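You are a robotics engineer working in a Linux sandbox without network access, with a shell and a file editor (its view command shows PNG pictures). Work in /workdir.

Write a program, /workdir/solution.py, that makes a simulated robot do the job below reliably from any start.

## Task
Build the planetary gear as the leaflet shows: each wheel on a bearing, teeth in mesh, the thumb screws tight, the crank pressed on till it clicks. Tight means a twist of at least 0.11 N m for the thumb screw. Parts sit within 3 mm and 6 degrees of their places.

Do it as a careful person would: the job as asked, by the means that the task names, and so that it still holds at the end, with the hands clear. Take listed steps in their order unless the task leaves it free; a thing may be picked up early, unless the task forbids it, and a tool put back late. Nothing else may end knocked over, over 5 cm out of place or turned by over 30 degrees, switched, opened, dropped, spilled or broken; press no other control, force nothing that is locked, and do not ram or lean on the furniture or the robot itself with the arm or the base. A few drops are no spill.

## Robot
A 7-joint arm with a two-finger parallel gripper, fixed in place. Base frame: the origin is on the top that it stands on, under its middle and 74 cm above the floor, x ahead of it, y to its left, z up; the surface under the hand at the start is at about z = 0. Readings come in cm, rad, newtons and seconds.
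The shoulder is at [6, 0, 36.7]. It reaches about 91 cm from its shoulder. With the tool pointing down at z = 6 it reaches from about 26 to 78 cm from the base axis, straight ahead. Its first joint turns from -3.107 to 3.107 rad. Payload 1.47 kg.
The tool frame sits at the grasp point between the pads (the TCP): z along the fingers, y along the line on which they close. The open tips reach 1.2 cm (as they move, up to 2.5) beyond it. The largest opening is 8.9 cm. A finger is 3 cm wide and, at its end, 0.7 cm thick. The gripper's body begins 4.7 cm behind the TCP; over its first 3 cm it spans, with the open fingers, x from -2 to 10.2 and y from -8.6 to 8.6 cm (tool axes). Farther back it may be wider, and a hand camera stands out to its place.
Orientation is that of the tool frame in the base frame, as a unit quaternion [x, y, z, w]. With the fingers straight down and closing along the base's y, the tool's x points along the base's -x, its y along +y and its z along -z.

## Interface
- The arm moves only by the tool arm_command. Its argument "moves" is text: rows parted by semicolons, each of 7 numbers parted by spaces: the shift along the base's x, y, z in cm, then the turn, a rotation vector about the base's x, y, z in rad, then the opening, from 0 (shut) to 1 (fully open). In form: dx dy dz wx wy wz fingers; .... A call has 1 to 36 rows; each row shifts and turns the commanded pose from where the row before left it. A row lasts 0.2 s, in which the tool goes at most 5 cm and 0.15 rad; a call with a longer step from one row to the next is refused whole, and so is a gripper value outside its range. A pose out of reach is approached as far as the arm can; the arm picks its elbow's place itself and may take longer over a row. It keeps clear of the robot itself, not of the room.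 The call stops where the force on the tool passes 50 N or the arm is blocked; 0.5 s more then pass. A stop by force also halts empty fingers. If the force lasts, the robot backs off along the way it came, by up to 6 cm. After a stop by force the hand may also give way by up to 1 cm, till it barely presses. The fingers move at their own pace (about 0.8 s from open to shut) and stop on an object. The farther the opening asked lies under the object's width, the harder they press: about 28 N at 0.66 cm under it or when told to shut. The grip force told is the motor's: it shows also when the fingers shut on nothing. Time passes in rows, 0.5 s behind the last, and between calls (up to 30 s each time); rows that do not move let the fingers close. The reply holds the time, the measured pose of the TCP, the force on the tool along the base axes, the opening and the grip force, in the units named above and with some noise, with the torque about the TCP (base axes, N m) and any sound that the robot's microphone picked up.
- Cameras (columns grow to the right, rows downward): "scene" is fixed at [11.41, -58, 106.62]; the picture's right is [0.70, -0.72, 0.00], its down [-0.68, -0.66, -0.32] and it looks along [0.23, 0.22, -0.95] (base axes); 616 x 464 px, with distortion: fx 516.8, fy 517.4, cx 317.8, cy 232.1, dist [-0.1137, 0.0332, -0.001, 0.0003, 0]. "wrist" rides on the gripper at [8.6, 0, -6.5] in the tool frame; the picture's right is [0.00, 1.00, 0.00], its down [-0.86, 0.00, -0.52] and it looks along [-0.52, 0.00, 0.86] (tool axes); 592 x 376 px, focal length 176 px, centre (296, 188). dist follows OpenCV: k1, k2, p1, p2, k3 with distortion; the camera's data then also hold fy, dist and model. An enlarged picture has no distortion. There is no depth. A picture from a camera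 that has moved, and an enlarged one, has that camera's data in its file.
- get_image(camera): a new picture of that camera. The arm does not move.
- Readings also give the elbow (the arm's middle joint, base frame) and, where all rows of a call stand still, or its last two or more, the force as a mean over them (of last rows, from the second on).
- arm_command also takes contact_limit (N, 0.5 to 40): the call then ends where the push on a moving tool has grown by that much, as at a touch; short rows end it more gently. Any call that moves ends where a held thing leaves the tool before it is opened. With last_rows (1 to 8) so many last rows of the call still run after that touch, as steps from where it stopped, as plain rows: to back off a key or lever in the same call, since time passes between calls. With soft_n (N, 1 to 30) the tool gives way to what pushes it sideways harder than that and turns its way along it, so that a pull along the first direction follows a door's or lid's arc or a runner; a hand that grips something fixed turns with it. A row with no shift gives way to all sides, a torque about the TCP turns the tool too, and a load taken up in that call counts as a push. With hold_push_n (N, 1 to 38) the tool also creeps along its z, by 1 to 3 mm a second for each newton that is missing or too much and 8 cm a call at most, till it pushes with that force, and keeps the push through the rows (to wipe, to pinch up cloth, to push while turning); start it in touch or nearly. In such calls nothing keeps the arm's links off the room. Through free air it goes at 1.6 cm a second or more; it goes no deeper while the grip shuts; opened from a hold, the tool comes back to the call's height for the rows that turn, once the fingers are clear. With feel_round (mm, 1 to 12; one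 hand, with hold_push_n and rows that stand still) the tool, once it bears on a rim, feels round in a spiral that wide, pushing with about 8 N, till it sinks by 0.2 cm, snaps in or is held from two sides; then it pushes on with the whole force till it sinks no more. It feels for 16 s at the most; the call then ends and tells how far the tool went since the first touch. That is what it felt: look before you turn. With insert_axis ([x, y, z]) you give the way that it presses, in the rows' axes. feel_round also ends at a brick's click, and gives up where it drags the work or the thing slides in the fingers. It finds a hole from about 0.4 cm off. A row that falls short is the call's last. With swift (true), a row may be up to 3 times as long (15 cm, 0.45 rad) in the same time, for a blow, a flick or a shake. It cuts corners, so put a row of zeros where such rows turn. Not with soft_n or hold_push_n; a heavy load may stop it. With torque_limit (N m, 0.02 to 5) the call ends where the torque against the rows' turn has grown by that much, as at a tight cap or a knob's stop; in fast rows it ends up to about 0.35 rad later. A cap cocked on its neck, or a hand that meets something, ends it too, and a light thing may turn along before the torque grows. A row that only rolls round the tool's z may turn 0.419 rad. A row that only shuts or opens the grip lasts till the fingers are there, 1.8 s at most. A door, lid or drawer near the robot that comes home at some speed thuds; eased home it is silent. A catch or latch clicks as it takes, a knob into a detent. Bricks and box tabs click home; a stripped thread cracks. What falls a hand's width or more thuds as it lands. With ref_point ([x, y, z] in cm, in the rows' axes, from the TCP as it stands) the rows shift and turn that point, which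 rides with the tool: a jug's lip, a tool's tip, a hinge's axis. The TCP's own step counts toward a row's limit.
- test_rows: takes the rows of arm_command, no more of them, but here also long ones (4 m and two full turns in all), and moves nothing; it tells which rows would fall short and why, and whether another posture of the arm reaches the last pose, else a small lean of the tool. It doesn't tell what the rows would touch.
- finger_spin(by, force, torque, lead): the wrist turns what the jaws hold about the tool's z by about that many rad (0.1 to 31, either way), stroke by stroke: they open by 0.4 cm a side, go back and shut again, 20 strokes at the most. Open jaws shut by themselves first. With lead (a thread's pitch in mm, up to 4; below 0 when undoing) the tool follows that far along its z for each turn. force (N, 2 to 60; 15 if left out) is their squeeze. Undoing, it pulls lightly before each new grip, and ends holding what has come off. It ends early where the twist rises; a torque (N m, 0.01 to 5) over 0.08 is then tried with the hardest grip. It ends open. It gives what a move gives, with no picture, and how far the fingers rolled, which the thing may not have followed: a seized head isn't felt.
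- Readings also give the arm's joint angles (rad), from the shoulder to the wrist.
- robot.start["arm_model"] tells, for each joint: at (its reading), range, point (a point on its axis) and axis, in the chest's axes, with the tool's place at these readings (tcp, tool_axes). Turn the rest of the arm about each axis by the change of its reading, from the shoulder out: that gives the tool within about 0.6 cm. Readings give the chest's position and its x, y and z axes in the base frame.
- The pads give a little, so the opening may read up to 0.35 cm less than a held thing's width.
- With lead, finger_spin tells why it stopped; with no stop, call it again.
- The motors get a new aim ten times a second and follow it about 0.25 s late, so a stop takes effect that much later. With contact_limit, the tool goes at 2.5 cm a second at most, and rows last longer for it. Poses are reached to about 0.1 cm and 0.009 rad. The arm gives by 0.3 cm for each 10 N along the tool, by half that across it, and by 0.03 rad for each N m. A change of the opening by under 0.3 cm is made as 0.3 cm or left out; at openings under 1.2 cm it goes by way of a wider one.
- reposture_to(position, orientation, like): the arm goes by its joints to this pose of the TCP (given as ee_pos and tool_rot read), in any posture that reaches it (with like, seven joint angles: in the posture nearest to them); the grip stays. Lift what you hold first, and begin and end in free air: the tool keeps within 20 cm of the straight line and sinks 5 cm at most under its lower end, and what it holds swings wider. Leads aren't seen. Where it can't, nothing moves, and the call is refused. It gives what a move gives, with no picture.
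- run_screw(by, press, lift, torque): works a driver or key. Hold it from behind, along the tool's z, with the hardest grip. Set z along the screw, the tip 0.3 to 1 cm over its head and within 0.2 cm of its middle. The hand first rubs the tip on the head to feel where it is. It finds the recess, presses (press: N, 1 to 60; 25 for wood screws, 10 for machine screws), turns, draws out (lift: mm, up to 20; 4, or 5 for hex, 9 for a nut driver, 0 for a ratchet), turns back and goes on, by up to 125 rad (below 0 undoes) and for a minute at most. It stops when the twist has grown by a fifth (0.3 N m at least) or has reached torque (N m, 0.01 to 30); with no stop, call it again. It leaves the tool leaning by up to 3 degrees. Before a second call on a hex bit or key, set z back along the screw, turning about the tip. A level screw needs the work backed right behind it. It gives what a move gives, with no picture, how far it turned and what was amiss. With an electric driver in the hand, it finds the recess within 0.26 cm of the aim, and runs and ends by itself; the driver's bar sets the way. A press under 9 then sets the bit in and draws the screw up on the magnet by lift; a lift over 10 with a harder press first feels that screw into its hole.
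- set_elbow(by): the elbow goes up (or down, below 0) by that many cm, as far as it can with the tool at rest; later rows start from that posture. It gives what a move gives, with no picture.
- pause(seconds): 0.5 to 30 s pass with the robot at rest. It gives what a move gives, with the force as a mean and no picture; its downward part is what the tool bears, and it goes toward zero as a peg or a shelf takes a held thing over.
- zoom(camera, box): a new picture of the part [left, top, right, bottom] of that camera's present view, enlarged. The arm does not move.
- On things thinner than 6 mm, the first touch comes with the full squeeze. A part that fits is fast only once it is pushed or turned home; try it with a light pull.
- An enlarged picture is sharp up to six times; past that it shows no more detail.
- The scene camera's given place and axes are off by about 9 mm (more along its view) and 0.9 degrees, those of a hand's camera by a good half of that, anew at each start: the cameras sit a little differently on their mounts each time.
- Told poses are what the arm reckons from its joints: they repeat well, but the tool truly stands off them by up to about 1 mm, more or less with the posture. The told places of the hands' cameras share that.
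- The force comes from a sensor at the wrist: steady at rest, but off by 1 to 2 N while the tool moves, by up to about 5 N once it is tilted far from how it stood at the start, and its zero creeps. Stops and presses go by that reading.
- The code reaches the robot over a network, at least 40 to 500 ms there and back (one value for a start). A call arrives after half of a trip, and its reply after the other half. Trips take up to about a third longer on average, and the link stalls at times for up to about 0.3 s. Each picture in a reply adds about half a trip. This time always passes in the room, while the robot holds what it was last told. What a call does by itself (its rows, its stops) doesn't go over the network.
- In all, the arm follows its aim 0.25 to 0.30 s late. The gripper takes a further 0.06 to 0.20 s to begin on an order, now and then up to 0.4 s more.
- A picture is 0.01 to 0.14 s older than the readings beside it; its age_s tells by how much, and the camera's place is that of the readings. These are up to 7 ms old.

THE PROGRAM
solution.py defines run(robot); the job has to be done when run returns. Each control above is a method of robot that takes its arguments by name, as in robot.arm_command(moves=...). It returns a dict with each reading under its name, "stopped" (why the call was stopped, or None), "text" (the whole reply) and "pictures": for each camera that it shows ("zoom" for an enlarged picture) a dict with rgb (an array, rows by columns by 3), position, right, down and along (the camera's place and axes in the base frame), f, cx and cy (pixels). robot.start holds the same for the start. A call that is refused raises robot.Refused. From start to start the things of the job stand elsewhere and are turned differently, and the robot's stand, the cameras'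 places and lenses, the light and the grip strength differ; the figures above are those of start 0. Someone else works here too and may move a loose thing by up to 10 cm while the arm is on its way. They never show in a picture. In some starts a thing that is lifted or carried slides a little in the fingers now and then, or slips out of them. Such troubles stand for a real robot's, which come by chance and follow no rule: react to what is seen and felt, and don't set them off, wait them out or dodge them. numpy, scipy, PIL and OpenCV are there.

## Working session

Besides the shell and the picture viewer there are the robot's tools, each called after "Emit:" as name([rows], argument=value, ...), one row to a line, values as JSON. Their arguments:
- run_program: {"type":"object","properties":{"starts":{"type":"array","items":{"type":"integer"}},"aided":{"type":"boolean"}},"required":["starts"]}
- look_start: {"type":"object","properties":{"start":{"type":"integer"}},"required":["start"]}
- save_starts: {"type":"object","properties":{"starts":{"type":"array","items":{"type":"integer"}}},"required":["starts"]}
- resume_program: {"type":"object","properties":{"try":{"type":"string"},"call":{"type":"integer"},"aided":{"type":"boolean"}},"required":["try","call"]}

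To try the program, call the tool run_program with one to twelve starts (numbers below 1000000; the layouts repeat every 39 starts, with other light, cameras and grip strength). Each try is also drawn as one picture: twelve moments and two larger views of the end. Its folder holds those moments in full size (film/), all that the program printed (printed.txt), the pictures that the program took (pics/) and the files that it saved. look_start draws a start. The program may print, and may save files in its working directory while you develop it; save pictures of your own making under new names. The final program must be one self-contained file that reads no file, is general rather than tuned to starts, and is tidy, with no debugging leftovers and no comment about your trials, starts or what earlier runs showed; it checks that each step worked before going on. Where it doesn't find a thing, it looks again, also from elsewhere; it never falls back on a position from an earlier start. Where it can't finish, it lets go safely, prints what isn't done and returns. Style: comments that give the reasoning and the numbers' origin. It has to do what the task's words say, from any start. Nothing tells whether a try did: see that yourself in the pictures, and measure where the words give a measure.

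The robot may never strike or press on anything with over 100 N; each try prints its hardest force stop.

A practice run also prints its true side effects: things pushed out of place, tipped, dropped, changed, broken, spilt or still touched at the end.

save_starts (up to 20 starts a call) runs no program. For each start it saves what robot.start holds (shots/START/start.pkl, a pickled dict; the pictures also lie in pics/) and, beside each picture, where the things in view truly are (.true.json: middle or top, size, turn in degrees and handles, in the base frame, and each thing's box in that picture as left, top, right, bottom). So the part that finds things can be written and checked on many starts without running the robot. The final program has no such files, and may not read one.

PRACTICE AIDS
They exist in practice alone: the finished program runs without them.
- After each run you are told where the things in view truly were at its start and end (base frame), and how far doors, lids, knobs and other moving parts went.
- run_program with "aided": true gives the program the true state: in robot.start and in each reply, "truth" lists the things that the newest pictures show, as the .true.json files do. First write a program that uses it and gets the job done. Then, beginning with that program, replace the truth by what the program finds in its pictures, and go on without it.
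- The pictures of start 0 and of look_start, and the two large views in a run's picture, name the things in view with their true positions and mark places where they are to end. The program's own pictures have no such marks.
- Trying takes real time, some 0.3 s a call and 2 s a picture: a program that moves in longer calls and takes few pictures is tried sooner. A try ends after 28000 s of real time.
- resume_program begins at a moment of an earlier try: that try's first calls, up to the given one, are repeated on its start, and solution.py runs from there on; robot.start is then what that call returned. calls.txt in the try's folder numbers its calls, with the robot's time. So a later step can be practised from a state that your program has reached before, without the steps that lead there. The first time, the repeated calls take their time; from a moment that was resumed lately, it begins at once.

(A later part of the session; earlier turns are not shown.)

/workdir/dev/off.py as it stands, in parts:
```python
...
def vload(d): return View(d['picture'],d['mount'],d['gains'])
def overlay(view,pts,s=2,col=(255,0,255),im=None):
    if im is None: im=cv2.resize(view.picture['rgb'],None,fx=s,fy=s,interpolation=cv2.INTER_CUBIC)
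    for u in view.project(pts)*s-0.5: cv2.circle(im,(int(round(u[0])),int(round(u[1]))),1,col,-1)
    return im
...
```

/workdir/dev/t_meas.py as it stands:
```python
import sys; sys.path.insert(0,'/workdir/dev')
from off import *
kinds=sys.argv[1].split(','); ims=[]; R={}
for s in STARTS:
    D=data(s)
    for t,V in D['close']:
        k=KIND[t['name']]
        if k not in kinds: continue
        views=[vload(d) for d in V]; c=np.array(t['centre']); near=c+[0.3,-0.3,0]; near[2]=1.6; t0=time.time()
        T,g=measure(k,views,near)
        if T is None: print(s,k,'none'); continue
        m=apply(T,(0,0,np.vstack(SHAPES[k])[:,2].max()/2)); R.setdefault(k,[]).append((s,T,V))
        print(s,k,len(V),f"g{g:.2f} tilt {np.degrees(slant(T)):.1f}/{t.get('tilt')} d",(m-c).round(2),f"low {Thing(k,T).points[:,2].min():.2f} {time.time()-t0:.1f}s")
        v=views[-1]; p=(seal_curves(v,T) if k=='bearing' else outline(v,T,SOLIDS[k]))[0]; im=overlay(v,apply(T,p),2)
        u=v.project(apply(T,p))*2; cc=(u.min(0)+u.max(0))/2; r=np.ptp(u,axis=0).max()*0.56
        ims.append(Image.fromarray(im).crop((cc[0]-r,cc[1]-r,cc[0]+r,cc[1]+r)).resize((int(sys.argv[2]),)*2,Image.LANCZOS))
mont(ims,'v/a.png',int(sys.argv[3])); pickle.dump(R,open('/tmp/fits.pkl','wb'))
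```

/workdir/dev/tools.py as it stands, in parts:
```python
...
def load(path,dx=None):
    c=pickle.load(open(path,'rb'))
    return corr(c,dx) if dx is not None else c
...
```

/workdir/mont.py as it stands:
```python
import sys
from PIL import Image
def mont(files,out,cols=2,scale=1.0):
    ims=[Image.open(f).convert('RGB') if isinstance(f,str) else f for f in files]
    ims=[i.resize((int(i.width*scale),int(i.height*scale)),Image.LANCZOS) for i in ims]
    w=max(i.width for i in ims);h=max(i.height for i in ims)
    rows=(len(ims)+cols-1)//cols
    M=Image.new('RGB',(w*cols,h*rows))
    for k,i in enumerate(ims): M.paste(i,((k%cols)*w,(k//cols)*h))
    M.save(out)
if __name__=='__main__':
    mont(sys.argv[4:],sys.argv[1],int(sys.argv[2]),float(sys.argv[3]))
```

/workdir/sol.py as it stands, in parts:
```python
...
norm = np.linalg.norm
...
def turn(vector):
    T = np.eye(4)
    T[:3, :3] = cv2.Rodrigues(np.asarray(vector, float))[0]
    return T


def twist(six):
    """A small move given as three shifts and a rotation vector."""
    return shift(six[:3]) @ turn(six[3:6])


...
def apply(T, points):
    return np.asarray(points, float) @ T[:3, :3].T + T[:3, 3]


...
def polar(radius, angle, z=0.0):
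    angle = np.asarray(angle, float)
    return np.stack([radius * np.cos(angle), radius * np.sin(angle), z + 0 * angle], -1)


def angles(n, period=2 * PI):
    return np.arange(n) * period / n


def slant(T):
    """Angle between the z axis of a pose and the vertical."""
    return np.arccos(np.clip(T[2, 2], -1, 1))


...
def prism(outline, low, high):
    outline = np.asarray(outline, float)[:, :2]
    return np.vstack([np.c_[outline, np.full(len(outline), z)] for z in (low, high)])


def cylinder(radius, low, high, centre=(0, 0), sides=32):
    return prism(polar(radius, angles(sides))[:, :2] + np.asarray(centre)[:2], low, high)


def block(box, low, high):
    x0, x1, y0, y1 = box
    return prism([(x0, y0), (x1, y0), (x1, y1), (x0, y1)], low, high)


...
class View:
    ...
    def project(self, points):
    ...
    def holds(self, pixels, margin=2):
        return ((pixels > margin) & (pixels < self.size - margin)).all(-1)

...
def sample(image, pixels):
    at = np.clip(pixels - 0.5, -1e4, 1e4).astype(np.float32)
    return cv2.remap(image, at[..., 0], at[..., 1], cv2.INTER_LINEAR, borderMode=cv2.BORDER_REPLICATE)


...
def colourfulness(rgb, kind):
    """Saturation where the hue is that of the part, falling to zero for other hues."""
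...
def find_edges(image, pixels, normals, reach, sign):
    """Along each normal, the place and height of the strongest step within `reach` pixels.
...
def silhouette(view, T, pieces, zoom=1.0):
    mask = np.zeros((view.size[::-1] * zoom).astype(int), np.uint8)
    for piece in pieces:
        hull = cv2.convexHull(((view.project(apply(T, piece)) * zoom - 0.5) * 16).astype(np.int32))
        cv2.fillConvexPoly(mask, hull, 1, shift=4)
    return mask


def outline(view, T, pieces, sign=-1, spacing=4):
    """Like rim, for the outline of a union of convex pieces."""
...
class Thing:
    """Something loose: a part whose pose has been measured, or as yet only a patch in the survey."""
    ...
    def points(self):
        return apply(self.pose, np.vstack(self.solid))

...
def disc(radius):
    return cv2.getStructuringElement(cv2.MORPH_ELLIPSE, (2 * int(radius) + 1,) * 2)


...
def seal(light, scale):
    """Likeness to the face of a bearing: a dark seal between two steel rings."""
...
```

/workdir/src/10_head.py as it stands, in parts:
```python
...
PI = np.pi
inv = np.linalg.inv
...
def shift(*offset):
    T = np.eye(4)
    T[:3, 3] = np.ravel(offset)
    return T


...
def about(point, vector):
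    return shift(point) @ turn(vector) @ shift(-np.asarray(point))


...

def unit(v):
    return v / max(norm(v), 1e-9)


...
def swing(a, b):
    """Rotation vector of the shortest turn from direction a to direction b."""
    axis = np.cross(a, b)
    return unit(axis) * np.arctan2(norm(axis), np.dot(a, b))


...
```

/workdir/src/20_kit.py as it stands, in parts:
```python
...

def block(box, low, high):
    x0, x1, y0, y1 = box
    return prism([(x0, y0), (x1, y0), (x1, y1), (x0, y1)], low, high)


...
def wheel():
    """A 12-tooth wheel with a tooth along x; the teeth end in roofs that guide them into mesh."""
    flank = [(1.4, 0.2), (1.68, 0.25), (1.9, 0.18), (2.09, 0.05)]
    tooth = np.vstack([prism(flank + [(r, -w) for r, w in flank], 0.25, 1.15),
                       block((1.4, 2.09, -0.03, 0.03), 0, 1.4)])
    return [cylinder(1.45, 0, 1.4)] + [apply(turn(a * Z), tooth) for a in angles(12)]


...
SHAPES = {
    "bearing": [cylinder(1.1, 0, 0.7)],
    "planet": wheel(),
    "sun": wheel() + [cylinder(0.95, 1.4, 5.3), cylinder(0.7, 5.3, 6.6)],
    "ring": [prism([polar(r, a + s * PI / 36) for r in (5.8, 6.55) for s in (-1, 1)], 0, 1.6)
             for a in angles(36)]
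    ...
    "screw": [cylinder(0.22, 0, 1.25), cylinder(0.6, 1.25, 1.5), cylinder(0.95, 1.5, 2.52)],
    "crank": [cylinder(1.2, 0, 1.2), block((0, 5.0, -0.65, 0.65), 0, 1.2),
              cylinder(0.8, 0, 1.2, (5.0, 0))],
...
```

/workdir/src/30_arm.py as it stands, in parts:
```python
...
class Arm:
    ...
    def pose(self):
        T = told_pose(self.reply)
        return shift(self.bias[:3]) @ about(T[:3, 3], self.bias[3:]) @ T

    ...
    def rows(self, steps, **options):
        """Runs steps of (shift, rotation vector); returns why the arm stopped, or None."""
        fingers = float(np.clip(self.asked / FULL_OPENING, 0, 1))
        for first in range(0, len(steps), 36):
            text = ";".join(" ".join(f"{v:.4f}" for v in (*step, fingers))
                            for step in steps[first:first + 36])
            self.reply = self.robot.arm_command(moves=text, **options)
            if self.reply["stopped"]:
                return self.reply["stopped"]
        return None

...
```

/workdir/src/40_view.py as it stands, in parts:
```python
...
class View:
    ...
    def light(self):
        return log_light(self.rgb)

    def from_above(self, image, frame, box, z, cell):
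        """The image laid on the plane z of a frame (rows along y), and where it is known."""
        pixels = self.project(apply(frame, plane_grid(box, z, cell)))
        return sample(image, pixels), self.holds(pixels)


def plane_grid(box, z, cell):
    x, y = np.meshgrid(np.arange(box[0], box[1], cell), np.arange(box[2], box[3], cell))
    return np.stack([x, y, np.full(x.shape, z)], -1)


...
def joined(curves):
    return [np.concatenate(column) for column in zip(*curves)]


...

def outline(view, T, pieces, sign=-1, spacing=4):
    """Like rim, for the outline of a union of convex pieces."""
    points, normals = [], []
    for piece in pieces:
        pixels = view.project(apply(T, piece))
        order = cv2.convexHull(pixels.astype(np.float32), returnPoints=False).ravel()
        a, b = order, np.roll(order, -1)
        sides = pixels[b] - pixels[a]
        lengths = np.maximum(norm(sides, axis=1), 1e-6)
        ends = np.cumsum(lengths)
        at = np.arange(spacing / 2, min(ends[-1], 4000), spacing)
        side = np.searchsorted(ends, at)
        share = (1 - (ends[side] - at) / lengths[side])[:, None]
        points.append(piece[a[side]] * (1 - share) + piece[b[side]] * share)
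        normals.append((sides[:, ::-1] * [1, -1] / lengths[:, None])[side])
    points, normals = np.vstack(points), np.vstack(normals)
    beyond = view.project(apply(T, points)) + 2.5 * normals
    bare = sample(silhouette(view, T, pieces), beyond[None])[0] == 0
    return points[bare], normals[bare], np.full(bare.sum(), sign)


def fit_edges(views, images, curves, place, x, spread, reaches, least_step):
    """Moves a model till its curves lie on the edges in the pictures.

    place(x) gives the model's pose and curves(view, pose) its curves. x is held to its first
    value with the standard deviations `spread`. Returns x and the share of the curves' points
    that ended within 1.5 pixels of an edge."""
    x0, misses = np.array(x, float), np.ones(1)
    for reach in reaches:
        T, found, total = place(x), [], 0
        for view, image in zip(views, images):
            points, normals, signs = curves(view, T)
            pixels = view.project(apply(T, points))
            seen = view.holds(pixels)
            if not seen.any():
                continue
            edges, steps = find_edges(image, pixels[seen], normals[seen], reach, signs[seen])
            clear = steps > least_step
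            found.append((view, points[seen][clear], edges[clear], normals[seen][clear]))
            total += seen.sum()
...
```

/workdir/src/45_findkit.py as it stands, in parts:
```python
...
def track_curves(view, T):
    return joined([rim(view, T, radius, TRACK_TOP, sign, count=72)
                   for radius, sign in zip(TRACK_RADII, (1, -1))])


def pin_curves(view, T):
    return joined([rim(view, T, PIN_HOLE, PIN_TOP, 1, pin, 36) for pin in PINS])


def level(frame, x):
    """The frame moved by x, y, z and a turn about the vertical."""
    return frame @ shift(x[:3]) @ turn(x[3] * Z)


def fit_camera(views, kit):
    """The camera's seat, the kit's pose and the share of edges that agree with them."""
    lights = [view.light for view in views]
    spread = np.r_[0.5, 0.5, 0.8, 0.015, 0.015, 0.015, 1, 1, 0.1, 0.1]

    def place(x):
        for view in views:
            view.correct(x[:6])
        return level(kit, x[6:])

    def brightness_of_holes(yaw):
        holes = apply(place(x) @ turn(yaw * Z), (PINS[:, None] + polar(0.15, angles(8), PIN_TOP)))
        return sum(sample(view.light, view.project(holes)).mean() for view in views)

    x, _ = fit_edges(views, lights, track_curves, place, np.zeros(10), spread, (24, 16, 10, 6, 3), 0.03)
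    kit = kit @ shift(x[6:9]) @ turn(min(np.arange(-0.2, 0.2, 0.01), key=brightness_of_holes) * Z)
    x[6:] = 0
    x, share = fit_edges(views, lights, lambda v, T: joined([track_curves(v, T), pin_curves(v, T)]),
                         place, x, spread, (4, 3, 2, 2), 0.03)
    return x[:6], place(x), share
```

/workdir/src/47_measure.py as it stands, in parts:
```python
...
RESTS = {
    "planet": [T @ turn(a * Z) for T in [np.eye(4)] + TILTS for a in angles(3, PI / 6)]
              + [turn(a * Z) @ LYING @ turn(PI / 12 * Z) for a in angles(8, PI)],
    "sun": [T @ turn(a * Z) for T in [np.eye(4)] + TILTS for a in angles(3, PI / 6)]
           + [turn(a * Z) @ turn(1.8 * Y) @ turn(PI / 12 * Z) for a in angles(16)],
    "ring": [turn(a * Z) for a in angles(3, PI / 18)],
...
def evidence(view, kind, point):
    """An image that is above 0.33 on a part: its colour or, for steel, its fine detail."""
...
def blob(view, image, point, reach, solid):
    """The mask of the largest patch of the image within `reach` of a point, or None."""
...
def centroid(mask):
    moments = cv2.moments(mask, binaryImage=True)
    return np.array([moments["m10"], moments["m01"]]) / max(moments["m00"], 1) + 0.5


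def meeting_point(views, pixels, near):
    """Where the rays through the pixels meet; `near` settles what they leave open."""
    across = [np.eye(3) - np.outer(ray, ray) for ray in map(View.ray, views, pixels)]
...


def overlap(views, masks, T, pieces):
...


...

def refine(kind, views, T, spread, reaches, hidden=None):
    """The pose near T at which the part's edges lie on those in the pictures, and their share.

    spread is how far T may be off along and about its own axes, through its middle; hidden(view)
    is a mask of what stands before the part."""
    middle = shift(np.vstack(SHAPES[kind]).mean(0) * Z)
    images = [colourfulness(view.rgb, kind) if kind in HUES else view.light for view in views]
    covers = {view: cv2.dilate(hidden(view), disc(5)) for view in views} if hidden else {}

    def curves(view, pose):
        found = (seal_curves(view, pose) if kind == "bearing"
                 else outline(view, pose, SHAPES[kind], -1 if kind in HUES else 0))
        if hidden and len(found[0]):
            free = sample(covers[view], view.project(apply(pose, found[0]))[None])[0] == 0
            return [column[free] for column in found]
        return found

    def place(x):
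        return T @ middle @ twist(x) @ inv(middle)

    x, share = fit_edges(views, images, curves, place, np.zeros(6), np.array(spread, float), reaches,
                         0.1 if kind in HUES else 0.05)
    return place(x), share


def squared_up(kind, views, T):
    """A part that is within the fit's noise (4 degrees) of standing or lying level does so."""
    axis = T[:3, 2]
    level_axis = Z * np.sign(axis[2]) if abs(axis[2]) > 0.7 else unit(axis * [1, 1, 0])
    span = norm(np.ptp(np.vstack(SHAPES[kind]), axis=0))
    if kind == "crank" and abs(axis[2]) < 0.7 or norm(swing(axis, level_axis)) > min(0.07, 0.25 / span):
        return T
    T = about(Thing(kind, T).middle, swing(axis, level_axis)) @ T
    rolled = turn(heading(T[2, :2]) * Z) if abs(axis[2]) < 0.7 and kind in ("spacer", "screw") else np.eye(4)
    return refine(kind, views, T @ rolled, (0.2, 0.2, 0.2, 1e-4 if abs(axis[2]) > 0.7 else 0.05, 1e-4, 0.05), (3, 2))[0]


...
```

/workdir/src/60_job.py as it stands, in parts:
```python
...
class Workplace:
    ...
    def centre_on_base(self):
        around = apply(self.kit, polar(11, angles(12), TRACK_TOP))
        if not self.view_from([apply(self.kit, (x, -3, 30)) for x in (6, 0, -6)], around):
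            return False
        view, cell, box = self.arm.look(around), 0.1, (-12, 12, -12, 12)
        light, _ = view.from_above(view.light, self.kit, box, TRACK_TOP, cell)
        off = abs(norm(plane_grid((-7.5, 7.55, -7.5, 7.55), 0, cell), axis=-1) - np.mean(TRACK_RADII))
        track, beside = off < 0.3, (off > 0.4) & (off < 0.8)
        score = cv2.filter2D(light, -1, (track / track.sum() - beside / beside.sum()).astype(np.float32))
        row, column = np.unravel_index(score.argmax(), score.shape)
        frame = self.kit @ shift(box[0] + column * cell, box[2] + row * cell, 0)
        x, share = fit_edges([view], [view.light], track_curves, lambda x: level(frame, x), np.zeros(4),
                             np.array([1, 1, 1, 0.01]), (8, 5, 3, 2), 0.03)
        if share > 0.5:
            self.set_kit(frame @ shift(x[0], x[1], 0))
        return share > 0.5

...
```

View /workdir/v/a.png

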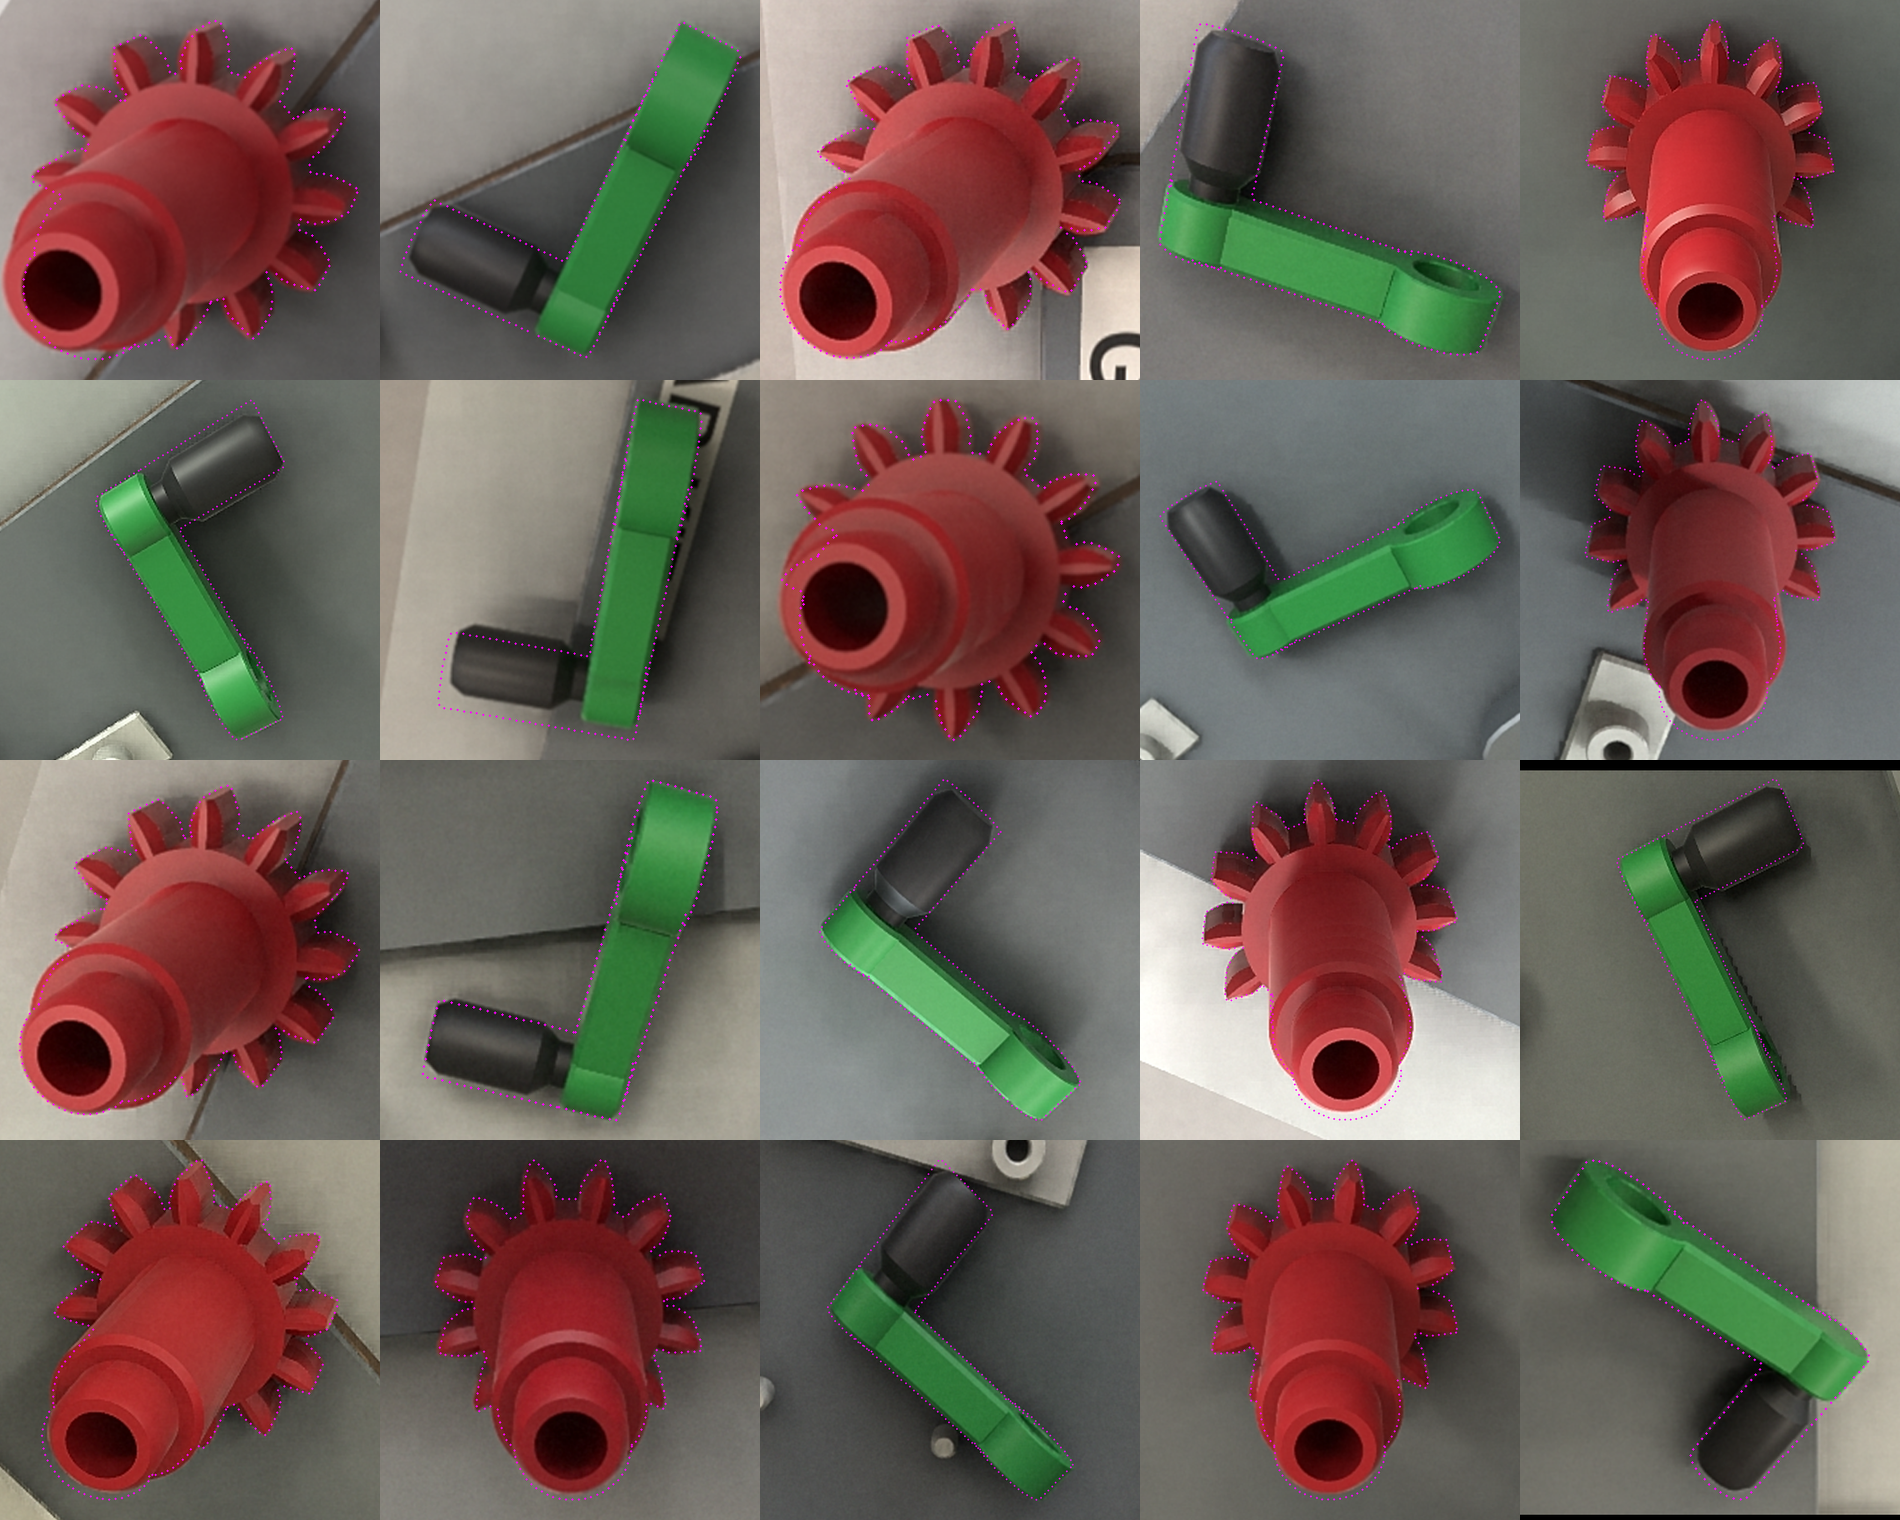

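```bash
cd /workdir && cat > dev/shapefit.py <<'E'
import sys; sys.path.insert(0,'/workdir/dev')
from off import *
from scipy.sparse import lil_matrix
def lathe(prof,centre=(0,0)):
    return np.vstack([polar(r,angles(32),z)+(*centre,0) for r,z in prof])
def outl(view,T,pieces,use,spacing=5):
    rows=[];N=[]
    for i,piece in enumerate(pieces):
        if i not in use: continue
        px=view.project(apply(T,piece)); order=cv2.convexHull(px.astype(np.float32),returnPoints=False).ravel()
        a,b=order,np.roll(order,-1); sides=px[b]-px[a]; L=np.maximum(norm(sides,axis=1),1e-6); ends=np.cumsum(L)
        at=np.arange(spacing/2,ends[-1],spacing); side=np.searchsorted(ends,at); sh=1-(ends[side]-at)/L[side]
        off=sum(len(p) for p in pieces[:i]); rows.append(np.c_[a[side]+off,b[side]+off,sh]); N.append((sides[:,::-1]*[1,-1]/L[:,None])[side])
    rows=np.vstack(rows);N=np.vstack(N); P=pts(np.vstack(pieces),rows)
    ok=sample(silhouette(view,T,pieces),(view.project(apply(T,P))+2.5*N)[None])[0]==0
    return rows[ok],N[ok]
def pts(V,rows): return V[rows[:,0].astype(int)]*(1-rows[:,2:])+V[rows[:,1].astype(int)]*rows[:,2:]
def fit(kind,model,p0,cues,fixed=(),reaches=(10,8,6,4,3,2,2),upright=False):
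    R=pickle.load(open('/tmp/fits.pkl','rb'))[kind]; names=list(p0); p=np.array([p0[n] for n in names],float); free=[i for i,n in enumerate(names) if n not in fixed]
    Ts=[r[1] for r in R]; VV=[[vload(d) for d in r[2]] for r in R]
    for reach in reaches:
        pieces=model(*p); V=np.vstack(pieces); dV=[(np.vstack(model(*(p+1e-3*np.eye(len(p))[i])))-V)/1e-3 for i in free]
        n=len(free)+6*len(R); H=np.eye(n)*1.0; g=np.zeros(n); al=[]
        for k,(T,views) in enumerate(zip(Ts,VV)):
            for v in views:
                for use,img,sign,least in cues(v,len(pieces)):
                    rows,N=outl(v,T,pieces,use); P=pts(V,rows); px=v.project(apply(T,P)); ok=v.holds(px)
                    e,st=find_edges(img,px,N,reach,sign); ok&=st>least; rows,N,P,px,e=rows[ok],N[ok],P[ok],px[ok],e[ok]
                    d=((px-e)*N).sum(1); w=1/(1+(d/max(.7,reach/3))**2); al.append(d)
                    J=np.zeros((len(d),n))
                    for j,dv in enumerate(dV): J[:,j]=((v.project(apply(T,P+1e-3*pts(dv,rows)))-px)*N).sum(1)/1e-3
                    for j in range(6): J[:,len(free)+6*k+j]=((v.project(apply(T@twist(1e-3*np.eye(6)[j]),P))-px)*N).sum(1)/1e-3
                    H+=J.T@(J*w[:,None]); g+=J.T@(w*d)
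        H+=np.eye(n)*30; x=-np.linalg.solve(H,g); p[free]+=x[:len(free)]
        Ts=[T@twist(x[len(free)+6*k:][:6]) for k,T in enumerate(Ts)]
    al=np.concatenate(al); print(kind,dict(zip(names,p.round(3).tolist())),'share',(abs(al)<1.5).mean().round(2),'med',np.median(abs(al)).round(2))
    print(' tilt',np.degrees([slant(T) for T in Ts]).round(1)); print(' low',np.array([apply(T,np.vstack(model(*p)))[:,2].min() for T in Ts]).round(2))
    return p,Ts,VV
E
python3 - <<'E'
import sys; sys.path.insert(0,'/workdir/dev')
from shapefit import *
def sun(root,tip,w1,w2,w3,roof,ridge,r1,h1,c1,r2,c2,d2,top):
    flank=[(1.4,w1),(1.7,w2),(1.9,w3),(tip,0.06)]
    tooth=np.vstack([prism(flank+[(r,-w) for r,w in flank],roof,1.4-roof),block((1.4,ridge,-0.03,0.03),0,1.4)])
    return [cylinder(root,0,1.4)]+[apply(turn(a*Z),tooth) for a in angles(12)]+[lathe([(r1,1.4),(r1,h1-c1),(r1-c1,h1)]),lathe([(r2,h1),(r2,top-d2),(r2-c2,top)])]
p,Ts,VV=fit('sun',sun,dict(root=1.45,tip=2.09,w1=.2,w2=.25,w3=.18,roof=.25,ridge=2.05,r1=1.0,h1=5.3,c1=.1,r2=.72,c2=.1,d2=.15,top=6.6),lambda v,n:[(range(n),colourfulness(v.rgb,'sun'),-1,.1)],fixed=['top'],reaches=(16,12,12,10,8,6,4,3,3,2,2,2))
ims=[]
def show(model,p,Ts,VV,ks):
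  for k in ks:
    v=VV[k][1];T=Ts[k]; P=apply(T,outline(v,T,model(*p))[0]); u=v.project(P)*2; cc=(u.min(0)+u.max(0))/2; r=np.ptp(u,axis=0).max()*0.56
    ims.append(Image.fromarray(overlay(v,P,2)).crop((cc[0]-r,cc[1]-r,cc[0]+r,cc[1]+r)).resize((520,)*2,Image.LANCZOS))
show(sun,p,Ts,VV,(0,2,7))
def crank(hub,th,w,L,end,ch,neck,k0,k1,kr,k2,kt,ktr):
    return [lathe([(hub-ch,0),(hub,ch),(hub,th-ch),(hub-ch,th)]),np.vstack([block((0,L,-w,w),ch,th-ch),block((0,L,-w+ch,w-ch),0,th)]),lathe([(end-ch,0),(end,ch),(end,th-ch),(end-ch,th)],(L,0)),
      cylinder(neck,th,k0,(L,0)),lathe([(neck,k0),(kr,k1),(kr,k2),(ktr,kt)],(L,0))]
p,Ts,VV=fit('crank',crank,dict(hub=1.2,th=1.2,w=.65,L=5,end=.8,ch=.05,neck=.5,k0=1.55,k1=1.85,kr=.8,k2=3.7,kt=4.0,ktr=.6),lambda v,n:[(range(3),colourfulness(v.rgb,'crank'),-1,.1),((3,4),v.light,1,.05)],reaches=(20,16,12,12,10,8,6,4,3,3,2,2,2))
show(crank,p,Ts,VV,(1,2,3))
print(np.degrees([np.arcsin(T[2,0]) for T in Ts]).round(1))
mont(ims,'v/a.png',3)
E
```

```text
sun {'root': 1.485, 'tip': 2.098, 'w1': 0.228, 'w2': 0.263, 'w3': 0.215, 'roof': 0.257, 'ridge': 2.084, 'r1': 0.998, 'h1': 5.361, 'c1': 0.039, 'r2': 0.714, 'c2': 0.113, 'd2': 0.24, 'top': 6.6} share 0.95 med 0.5
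 tilt [18.  14.4  0.  19.8  0.4 16.5  0.2  0.1  0.2  0.4]
 low [ 0.02 -0.01  0.78 -0.07  0.84 -0.06  0.78  0.77  0.66  0.64]
crank {'hub': 1.304, 'th': 1.274, 'w': 0.688, 'L': 4.951, 'end': 0.876, 'ch': 0.139, 'neck': 0.471, 'k0': 1.547, 'k1': 1.948, 'kr': 0.762, 'k2': 3.835, 'kt': 4.121, 'ktr': 0.578} share 0.97 med 0.37
 tilt [96.  90.1 91.3 91.  89.3 90.3 90.7 91.  92.7 89.3]
 low [ 0.71  0.71  0.73  0.81  0.53 -0.08  0.73  0.59  0.71  0.64]
[ -2.7  -3.3  -2.6  -6.1  -2.8 -12.7  -2.8  -3.1  -2.7  -4.2]
```

View /workdir/v/a.png

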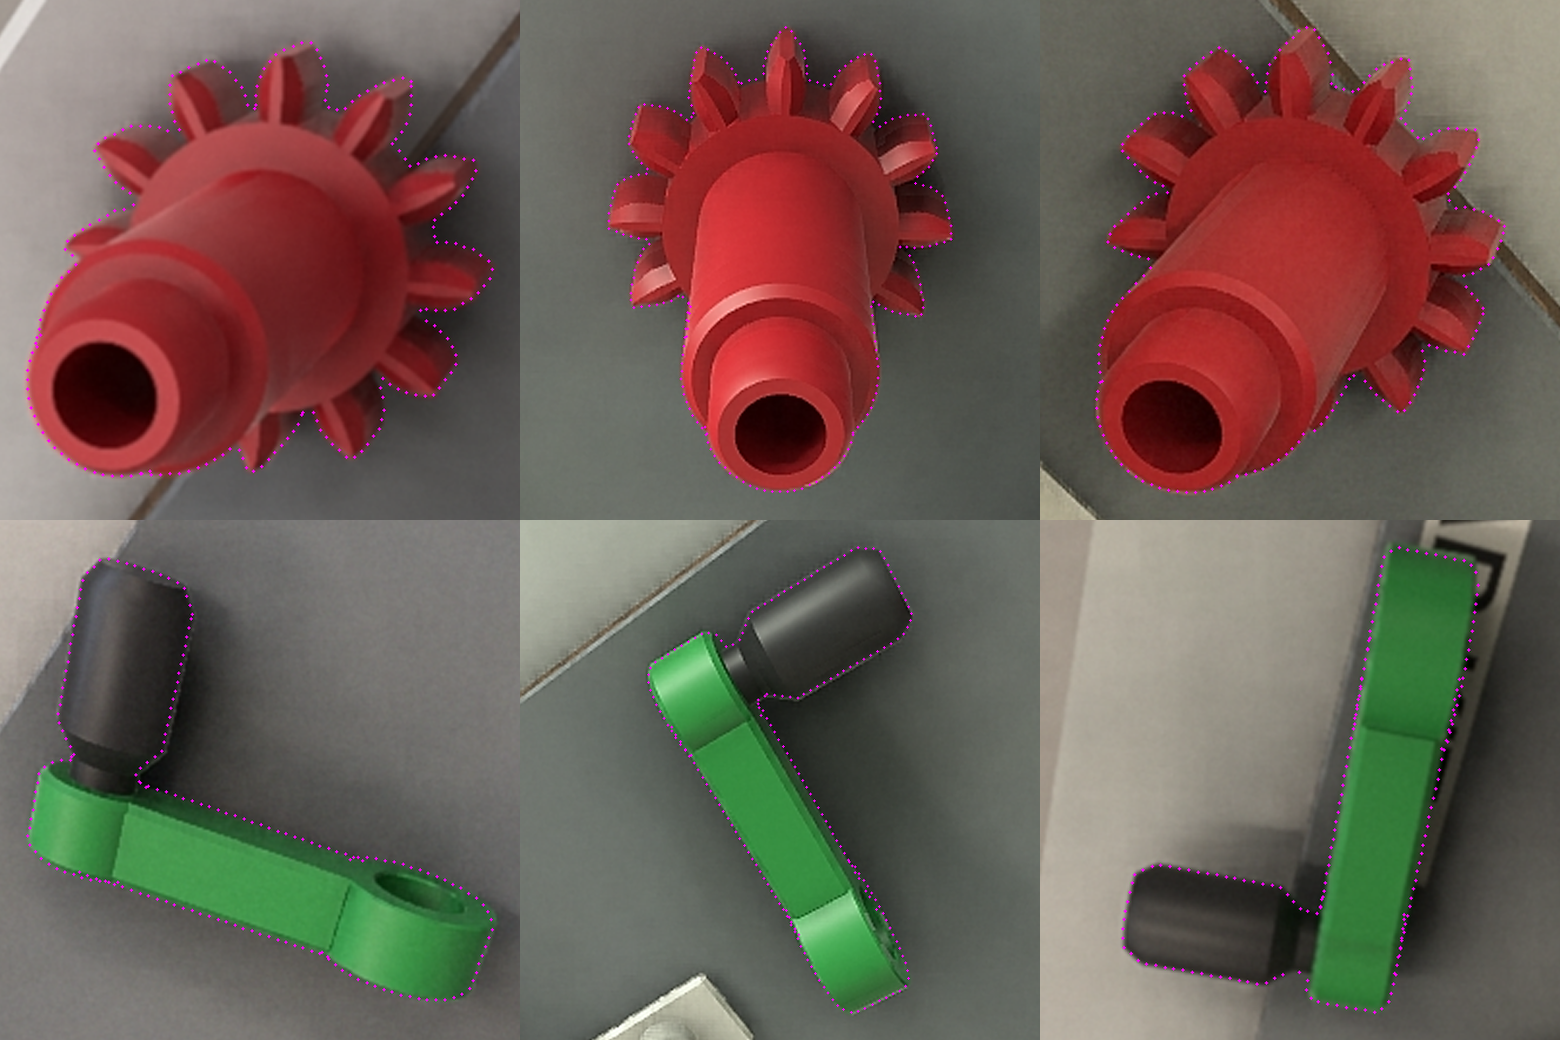

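```bash
cd /workdir && python3 - <<'E'
s=open('src/20_kit.py').read()
s=s.replace('''def block(box''','''def turned(profile, centre=(0, 0)):
    """A convex body of revolution from its (radius, height) corners."""
    return np.vstack([polar(radius, angles(32), z) + (*centre, 0) for radius, z in profile])


def block(box''')
s=s.replace("flank = [(1.4, 0.2), (1.68, 0.25), (1.9, 0.18), (2.09, 0.05)]","flank = [(1.4, 0.23), (1.7, 0.26), (1.9, 0.21), (2.1, 0.06)]").replace("block((1.4, 2.09, -0.03","block((1.4, 2.08, -0.03").replace("[cylinder(1.45, 0, 1.4)]","[cylinder(1.48, 0, 1.4)]")
s=s.replace("wheel() + [cylinder(0.95, 1.4, 5.3), cylinder(0.7, 5.3, 6.6)]","wheel() + [cylinder(1.0, 1.4, 5.35), turned([(0.71, 5.35), (0.71, 6.36), (0.6, 6.6)])]")
a=s.index('    "crank": [cyl'); b=s.index('SEAL =')
s=s[:a]+'''    "crank": [turned([(1.17, 0), (1.3, 0.14), (1.3, 1.13), (1.17, 1.27)]),
              np.vstack([block((0, 4.95, -0.69, 0.69), 0.14, 1.13), block((0, 4.95, -0.55, 0.55), 0, 1.27)]),
              turned([(0.74, 0), (0.88, 0.14), (0.88, 1.13), (0.74, 1.27)], (4.95, 0))],
}
# The crank's knob is black, so it is no part of the green outline.
KNOB = [cylinder(0.47, 1.27, 1.55, (4.95, 0)),
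        turned([(0.47, 1.55), (0.76, 1.95), (0.76, 3.84), (0.58, 4.12)], (4.95, 0))]
SOLIDS = dict(SHAPES, crank=SHAPES["crank"] + KNOB)
'''+s[b:]
open('src/20_kit.py','w').write(s)

s=open('src/40_view.py').read()
s=s.replace('''def outline(view, T, pieces, sign=-1, spacing=4):
    """Like rim, for the outline of a union of convex pieces."""''','''def outline(view, T, pieces, sign, whole=None, spacing=4):
    """Like rim, for the outline of a union of convex pieces, which may be part of a whole."""''')
s=s.replace("sample(silhouette(view, T, pieces), beyond","sample(silhouette(view, T, whole or pieces), beyond")
s=s.replace('''def fit_edges(views, images, curves, place, x, spread, reaches, least_step):
    """Moves a model till its curves lie on the edges in the pictures.

    place(x) gives the model's pose and curves(view, pose) its curves. x is held to its first
    value with the standard deviations `spread`. Returns x and the share of the curves' points
    that ended within 1.5 pixels of an edge."""''','''def fit_edges(cues, place, x, spread, reaches):
    """Moves a model till its curves lie on the edges in the pictures.

    place(x) gives the model's pose. A cue is a view, an image of it, curves(view, pose) and the
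    least step in that image that counts as an edge. x is held to its first value with the
    standard deviations `spread`. Returns x and the share of the curves' points that ended
    within 1.5 pixels of an edge."""''')
s=s.replace("for view, image in zip(views, images):\n            points","for view, image, curves, least_step in cues:\n            points")
open('src/40_view.py','w').write(s)

s=open('src/45_findkit.py').read()
s=s.replace("    lights = [view.light for view in views]\n","")
s=s.replace("x, _ = fit_edges(views, lights, track_curves, place, np.zeros(10), spread, (24, 16, 10, 6, 3), 0.03)","x, _ = fit_edges(grey_cues(views, track_curves), place, np.zeros(10), spread, (24, 16, 10, 6, 3))")
s=s.replace("""x, share = fit_edges(views, lights, lambda v, T: joined([track_curves(v, T), pin_curves(v, T)]),
                         place, x, spread, (4, 3, 2, 2), 0.03)""","x, share = fit_edges(grey_cues(views, track_curves, pin_curves), place, x, spread, (4, 3, 2, 2))")
s=s.replace("def level(frame",'''def grey_cues(views, *curve_sets):
    return [(view, view.light, curves, 0.03) for view in views for curves in curve_sets]


def level(frame''')
open('src/45_findkit.py','w').write(s)
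s=open('src/60_job.py').read()
s=s.replace("""fit_edges([view], [view.light], track_curves, lambda x: level(frame, x), np.zeros(4),
                             np.array([1, 1, 1, 0.01]), (8, 5, 3, 2), 0.03)""","""fit_edges(grey_cues([view], track_curves), lambda x: level(frame, x), np.zeros(4),
                             np.array([1, 1, 1, 0.01]), (8, 5, 3, 2))""")
open('src/60_job.py','w').write(s)

s=open('src/47_measure.py').read()
a=s.index("def refine("); b=s.index("def squared_up")
s=s[:a]+'''def part_cues(kind, view):
    if kind == "bearing":
        return [(view, view.light, seal_curves, 0.05)]
    if kind == "screw":   # polished steel may be lighter or darker than what is behind it
        return [(view, view.light, lambda v, T: outline(v, T, SHAPES[kind], 0), 0.05)]
    cues = [(view, colourfulness(view.rgb, kind), lambda v, T: outline(v, T, SHAPES[kind], -1, SOLIDS[kind]), 0.1)]
    if kind == "crank":
        cues.append((view, view.light, lambda v, T: outline(v, T, KNOB, 1, SOLIDS[kind]), 0.05))
    return cues


def unhidden(cue, cover):
    """The cue without the points that a mask of nearer things covers."""
    view, image, curves, least_step = cue
    cover = cv2.dilate(cover, disc(5))

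    def free_curves(view, T):
        found = curves(view, T)
        if not len(found[0]):
            return found
        free = sample(cover, view.project(apply(T, found[0]))[None])[0] == 0
        return [column[free] for column in found]

    return view, image, free_curves, least_step


def refine(cues, T, pivot, spread, reaches):
    """The pose near T that fits the cues, and the share of edges that agree with it.

    spread is how far T may be off along and about the axes of the frame `pivot`."""
    def place(x):
        return pivot @ twist(x) @ inv(pivot) @ T

    x, share = fit_edges(cues, place, np.zeros(6), np.array(spread, float), reaches)
    return place(x), share


def squared_up(kind, cues, T):
    """A part that is within the fit's noise of standing or lying level does so."""
    axis, middle = T[:3, 2], Thing(kind, T).middle
    standing = abs(axis[2]) > 0.7
    off = swing(axis, Z * np.sign(axis[2]) if standing else unit(axis * [1, 1, 0]))
    span = norm(np.ptp(np.vstack(SHAPES[kind]), axis=0))
    if norm(off) > min(0.07, 0.25 / span) or (kind == "crank" and not standing):
        return T
    return refine(cues, about(middle, off) @ T, shift(middle), (0.2, 0.2, 0.2, 1e-4, 1e-4, 0.05), (3, 2))[0]


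def bearing_poses(views, near):
    pixels = []
    for view in views:
        box, z = (near[0] - 3, near[0] + 3, near[1] - 3, near[1] + 3), 1.6
        score = seal(view.from_above(view.light, np.eye(4), box, z, 0.04)[0], 25)
        pixels.append(view.project(plane_grid(box, z, 0.04).reshape(-1, 3)[score.argmax()]))
    return [(1.0, shift(meeting_point(views, pixels, near) - 0.7 * Z))]


def rough_poses(kind, views, near):
    """The few poses whose silhouettes cover the part's patches best, each with that share."""
    pieces, zoom = SHAPES[kind], 0.25
    reach = norm(np.ptp(np.vstack(pieces), axis=0)[:2]) / 2.5 + 0.5
    masks = [blob(view, evidence(view, kind, near), near, reach, kind != "ring") for view in views]
    if any(mask is None for mask in masks):
        return []
    target = meeting_point(views, [centroid(mask) for mask in masks], near)
    masks = [cv2.resize(mask, None, fx=zoom, fy=zoom, interpolation=cv2.INTER_AREA) for mask in masks]

    def centred(R):
        T = shift(target - Thing(kind, R, pieces).middle) @ R
        drawn = [centroid(silhouette(view, T, pieces, zoom)) / zoom for view in views]
        T = shift(target - meeting_point(views, drawn, near)) @ T
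        return overlap(views, masks, T, pieces), T

    poses = []
    for best in sorted(map(centred, RESTS[kind]), key=first, reverse=True)[:3]:
        for step in (0.1, 0.1, 0.05, 0.025):
            for way in np.vstack([np.eye(3), -np.eye(3)]):
                best = max(best, centred(turn(step * way) @ best[1]), key=first)
        poses.append(best)
    if kind == "crank":   # its green part looks the same from both faces
        poses = [(covered, min((T, T @ about((0, 0, 0.635), PI * X)), key=lambda S: sum(
            view.light[silhouette(view, S, KNOB) > 0].sum() / max(silhouette(view, S, KNOB).sum(), 1)
            for view in views))) for covered, T in poses]
    return poses


def measure(kind, views, near):
    """The pose of the part of that kind near a point, and a grade up to 1 for how well it fits."""
    cues = [cue for view in views for cue in part_cues(kind, view)]
    fits = []
    for covered, T in bearing_poses(views, near) if kind == "bearing" else rough_poses(kind, views, near):
        T, share = refine(cues, T, shift(Thing(kind, T).middle), (0.3, 0.3, 0.4, 0.15, 0.15, 0.15), (9, 6, 4, 3, 2, 2))
        fits.append(((covered + share) / 2, T))
    if not fits:
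        return None, 0.0
    grade, T = max(fits, key=first)
    return squared_up(kind, cues, T), grade


'''
open('src/47_measure.py','w').write(s)
s=open('src/10_head.py').read()
s=s.replace("def unit(v)","def first(items):\n    return items[0]\n\n\ndef unit(v)")
open('src/10_head.py','w').write(s)
s=open('src/30_arm.py').read()
s=s.replace("for first in range(0, len(steps), 36)","for at in range(0, len(steps), 36)").replace("steps[first:first + 36]","steps[at:at + 36]")
open('src/30_arm.py','w').write(s)
E
sed -i 's/outline(v,T,SOLIDS\[k\]))/outline(v,T,SOLIDS[k],0))/' dev/t_meas.py
python3 - <<'E'
s=open('/workdir/dev/t_meas.py').read()
s=s.replace('''print(s,k,len(V),f"g{g:.2f} tilt {np.degrees(slant(T)):.1f}/{t.get('tilt')} d",(m-c).round(2),f"low {Thing(k,T).points[:,2].min():.2f} {time.time()-t0:.1f}s")''','''print(f"{s}{k[:2]} g{g:.2f} t{np.degrees(slant(T)):.0f}/{t.get('tilt')} d{norm((m-c)[:2]):.2f},{(m-c)[2]:.2f}",end=' | ')''')
open('/workdir/dev/t_meas.py','w').write(s)
E
./build.sh; time python3 dev/t_meas.py sun,crank,planet,ring,carrier,spacer,bearing 200 10
```

```text
0pl g0.89 t12/12 d0.06,-0.11 | 0be g0.95 t0/0 d0.12,-0.26 | 0ri g0.75 t2/0 d0.22,0.09 | 0su g0.93 t18/18 d0.04,0.01 | 0pl g0.89 t0/0 d0.11,0.08 | 0cr g0.90 t96/None d0.81,0.48 | 0sp g0.89 t0/0 d0.08,0.07 | 0ca g0.80 t3/0 d0.92,0.34 | 0sp g0.89 t0/0 d0.08,-0.01 | 0sp g0.80 t0/0 d0.03,0.05 | 2su g0.90 t14/15 d0.09,-0.00 | 2be g0.89 t0/0 d0.08,-0.11 | 2pl g0.95 t0/0 d0.12,0.04 | 2ri g0.25 t26/0 d0.69,1.90 | 2pl g0.92 t13/13 d0.09,0.06 | 2sp g0.79 t0/0 d0.08,-0.09 | 2cr g0.91 t91/None d1.16,0.42 | 2ca g0.82 t2/0 d0.85,0.20 | 2sp g0.91 t0/0 d0.08,0.05 | 2sp g0.83 t0/0 d0.11,-0.02 | 3be g0.98 t0/0 d0.09,-0.09 | 3pl g0.94 t0/0 d0.08,-0.00 | 3ri g0.28 t26/0 d0.74,1.97 | 3pl g0.89 t14/14 d0.08,0.01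 | 3su g0.95 t0/0 d0.07,-0.02 | 3cr g0.78 t91/None d3.29,0.53 | 3ca g0.71 t2/0 d0.89,0.04 | 3sp g0.90 t0/0 d0.06,0.03 | 3sp g0.87 t0/0 d0.03,-0.06 | 3sp g0.84 t0/0 d0.07,-0.02 | 4be g0.97 t0/0 d0.14,-0.13 | 4cr g0.89 t91/None d0.98,0.67 | 4pl g0.92 t0/0 d0.12,-0.07 | 4ri g0.35 t16/0 d0.56,1.02 | 4su g0.91 t20/20 d0.15,-0.05 | 4sp g0.80 t0/0 d0.11,-0.09 | 4pl g0.89 t16/15 d0.19,-0.02 | 4sp g0.90 t82/90 d0.16,-0.22 | 4sp g0.81 t0/0 d0.08,-0.07 | 4ca g0.81 t0/0 d0.86,0.03 | 6be g0.92 t0/0 d0.10,-0.17 | 6ri g0.30 t28/0 d0.76,1.65 | 6pl g0.95 t0/0 d0.08,-0.03 | 6sp g0.92 t0/0 d0.10,-0.07 | 6cr g0.94 t89/None d1.15,0.34 | 6pl g0.85 t18/17 d0.11,-0.08 | 6sp g0.94 t90/90 d0.05,-0.02 | 6sp g0.85 t0/0 d0.08,-0.02 | 6ca g0.88 t2/0 d0.84,0.19 | 6su g0.88 t0/0 d0.07,0.03 | 8be g0.94 t0/0 d0.12,-0.17 | 8ri g0.48 t13/0 d0.63,-0.13 | 8pl g0.96 t0/0 d0.12,-0.02 | 8su g0.93 t17/16 d0.13,-0.01 | 8cr g0.90 t90/None d1.55,0.29 | 8pl g0.90 t17/16 d0.15,0.02 | 8sp g0.90 t0/0 d0.17,-0.06 | 8sp g0.85 t0/0 d0.16,-0.06 | 8sp g0.86 t0/0 d0.18,-0.02 | 8ca g0.79 t0/0 d0.85,-0.00 | 10be g0.97 t0/0 d0.09,-0.13 | 10pl g0.82 t3/0 d0.11,-0.11 | 10ri g0.67 t1/0 d0.16,-0.10 | 10cr g0.88 t91/None d4.54,0.56 | 10sp g0.86 t0/0 d0.13,-0.07 | 10su g0.92 t0/0 d0.13,-0.01 | 10sp g0.91 t90/90 d0.14,-0.19 | 10sp g0.76 t5/0 d0.09,-0.30 | 10ca g0.90 t0/0 d0.75,0.05 | 12pl g0.91 t0/0 d0.15,-0.01 | 12be g0.93 t0/0 d0.10,-0.21 | 12ri g0.56 t2/0 d0.18,-0.03 | 12sp g0.93 t0/0 d0.12,-0.06 | 12pl g0.94 t4/5 d0.16,-0.04 | 12cr g0.81 t91/None d0.70,0.37 | 12sp g0.89 t0/0 d0.11,0.01 | 12su g0.94 t0/0 d0.13,-0.04 | 12ca g0.88 t0/0 d0.98,0.07 | 12sp g0.94 t0/0 d0.13,-0.06 | 16be g0.87 t0/0 d0.11,-0.21 | 16pl g0.91 t0/0 d0.12,-0.04 | 16ri g0.41 t16/0 d0.72,0.19 | 16pl g0.85 t15/15 d0.12,-0.01 | 16sp g0.80 t0/0 d0.11,-0.02 | 16su g0.90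 t0/0 d0.07,-0.12 | 16sp g0.90 t0/0 d0.15,0.04 | 16ca g0.74 t0/0 d0.97,-0.09 | 16cr g0.88 t93/None d1.48,0.51 | 16pl g0.86 t15/14 d0.09,-0.02 | 16sp g0.90 t0/0 d0.08,-0.01 | 17be g0.97 t0/0 d0.11,-0.10 | 17ri g0.28 t19/0 d0.53,1.48 | 17pl g0.97 t0/0 d0.06,0.07 | 17su g0.94 t0/0 d0.14,-0.13 | 17pl g0.92 t16/16 d0.08,-0.00 | 17sp g0.88 t90/90 d0.17,-0.06 | 17pl g0.90 t21/21 d0.06,-0.06 | 17cr g0.92 t89/None d0.64,0.41 | 17sp g0.85 t0/0 d0.13,-0.07 | 17ca g0.90 t12/11 d1.04,-0.15 | 17sp g0.85 t0/0 d0.14,-0.05 | 
real	0m41.607s
user	0m39.941s
sys	0m0.723s
```

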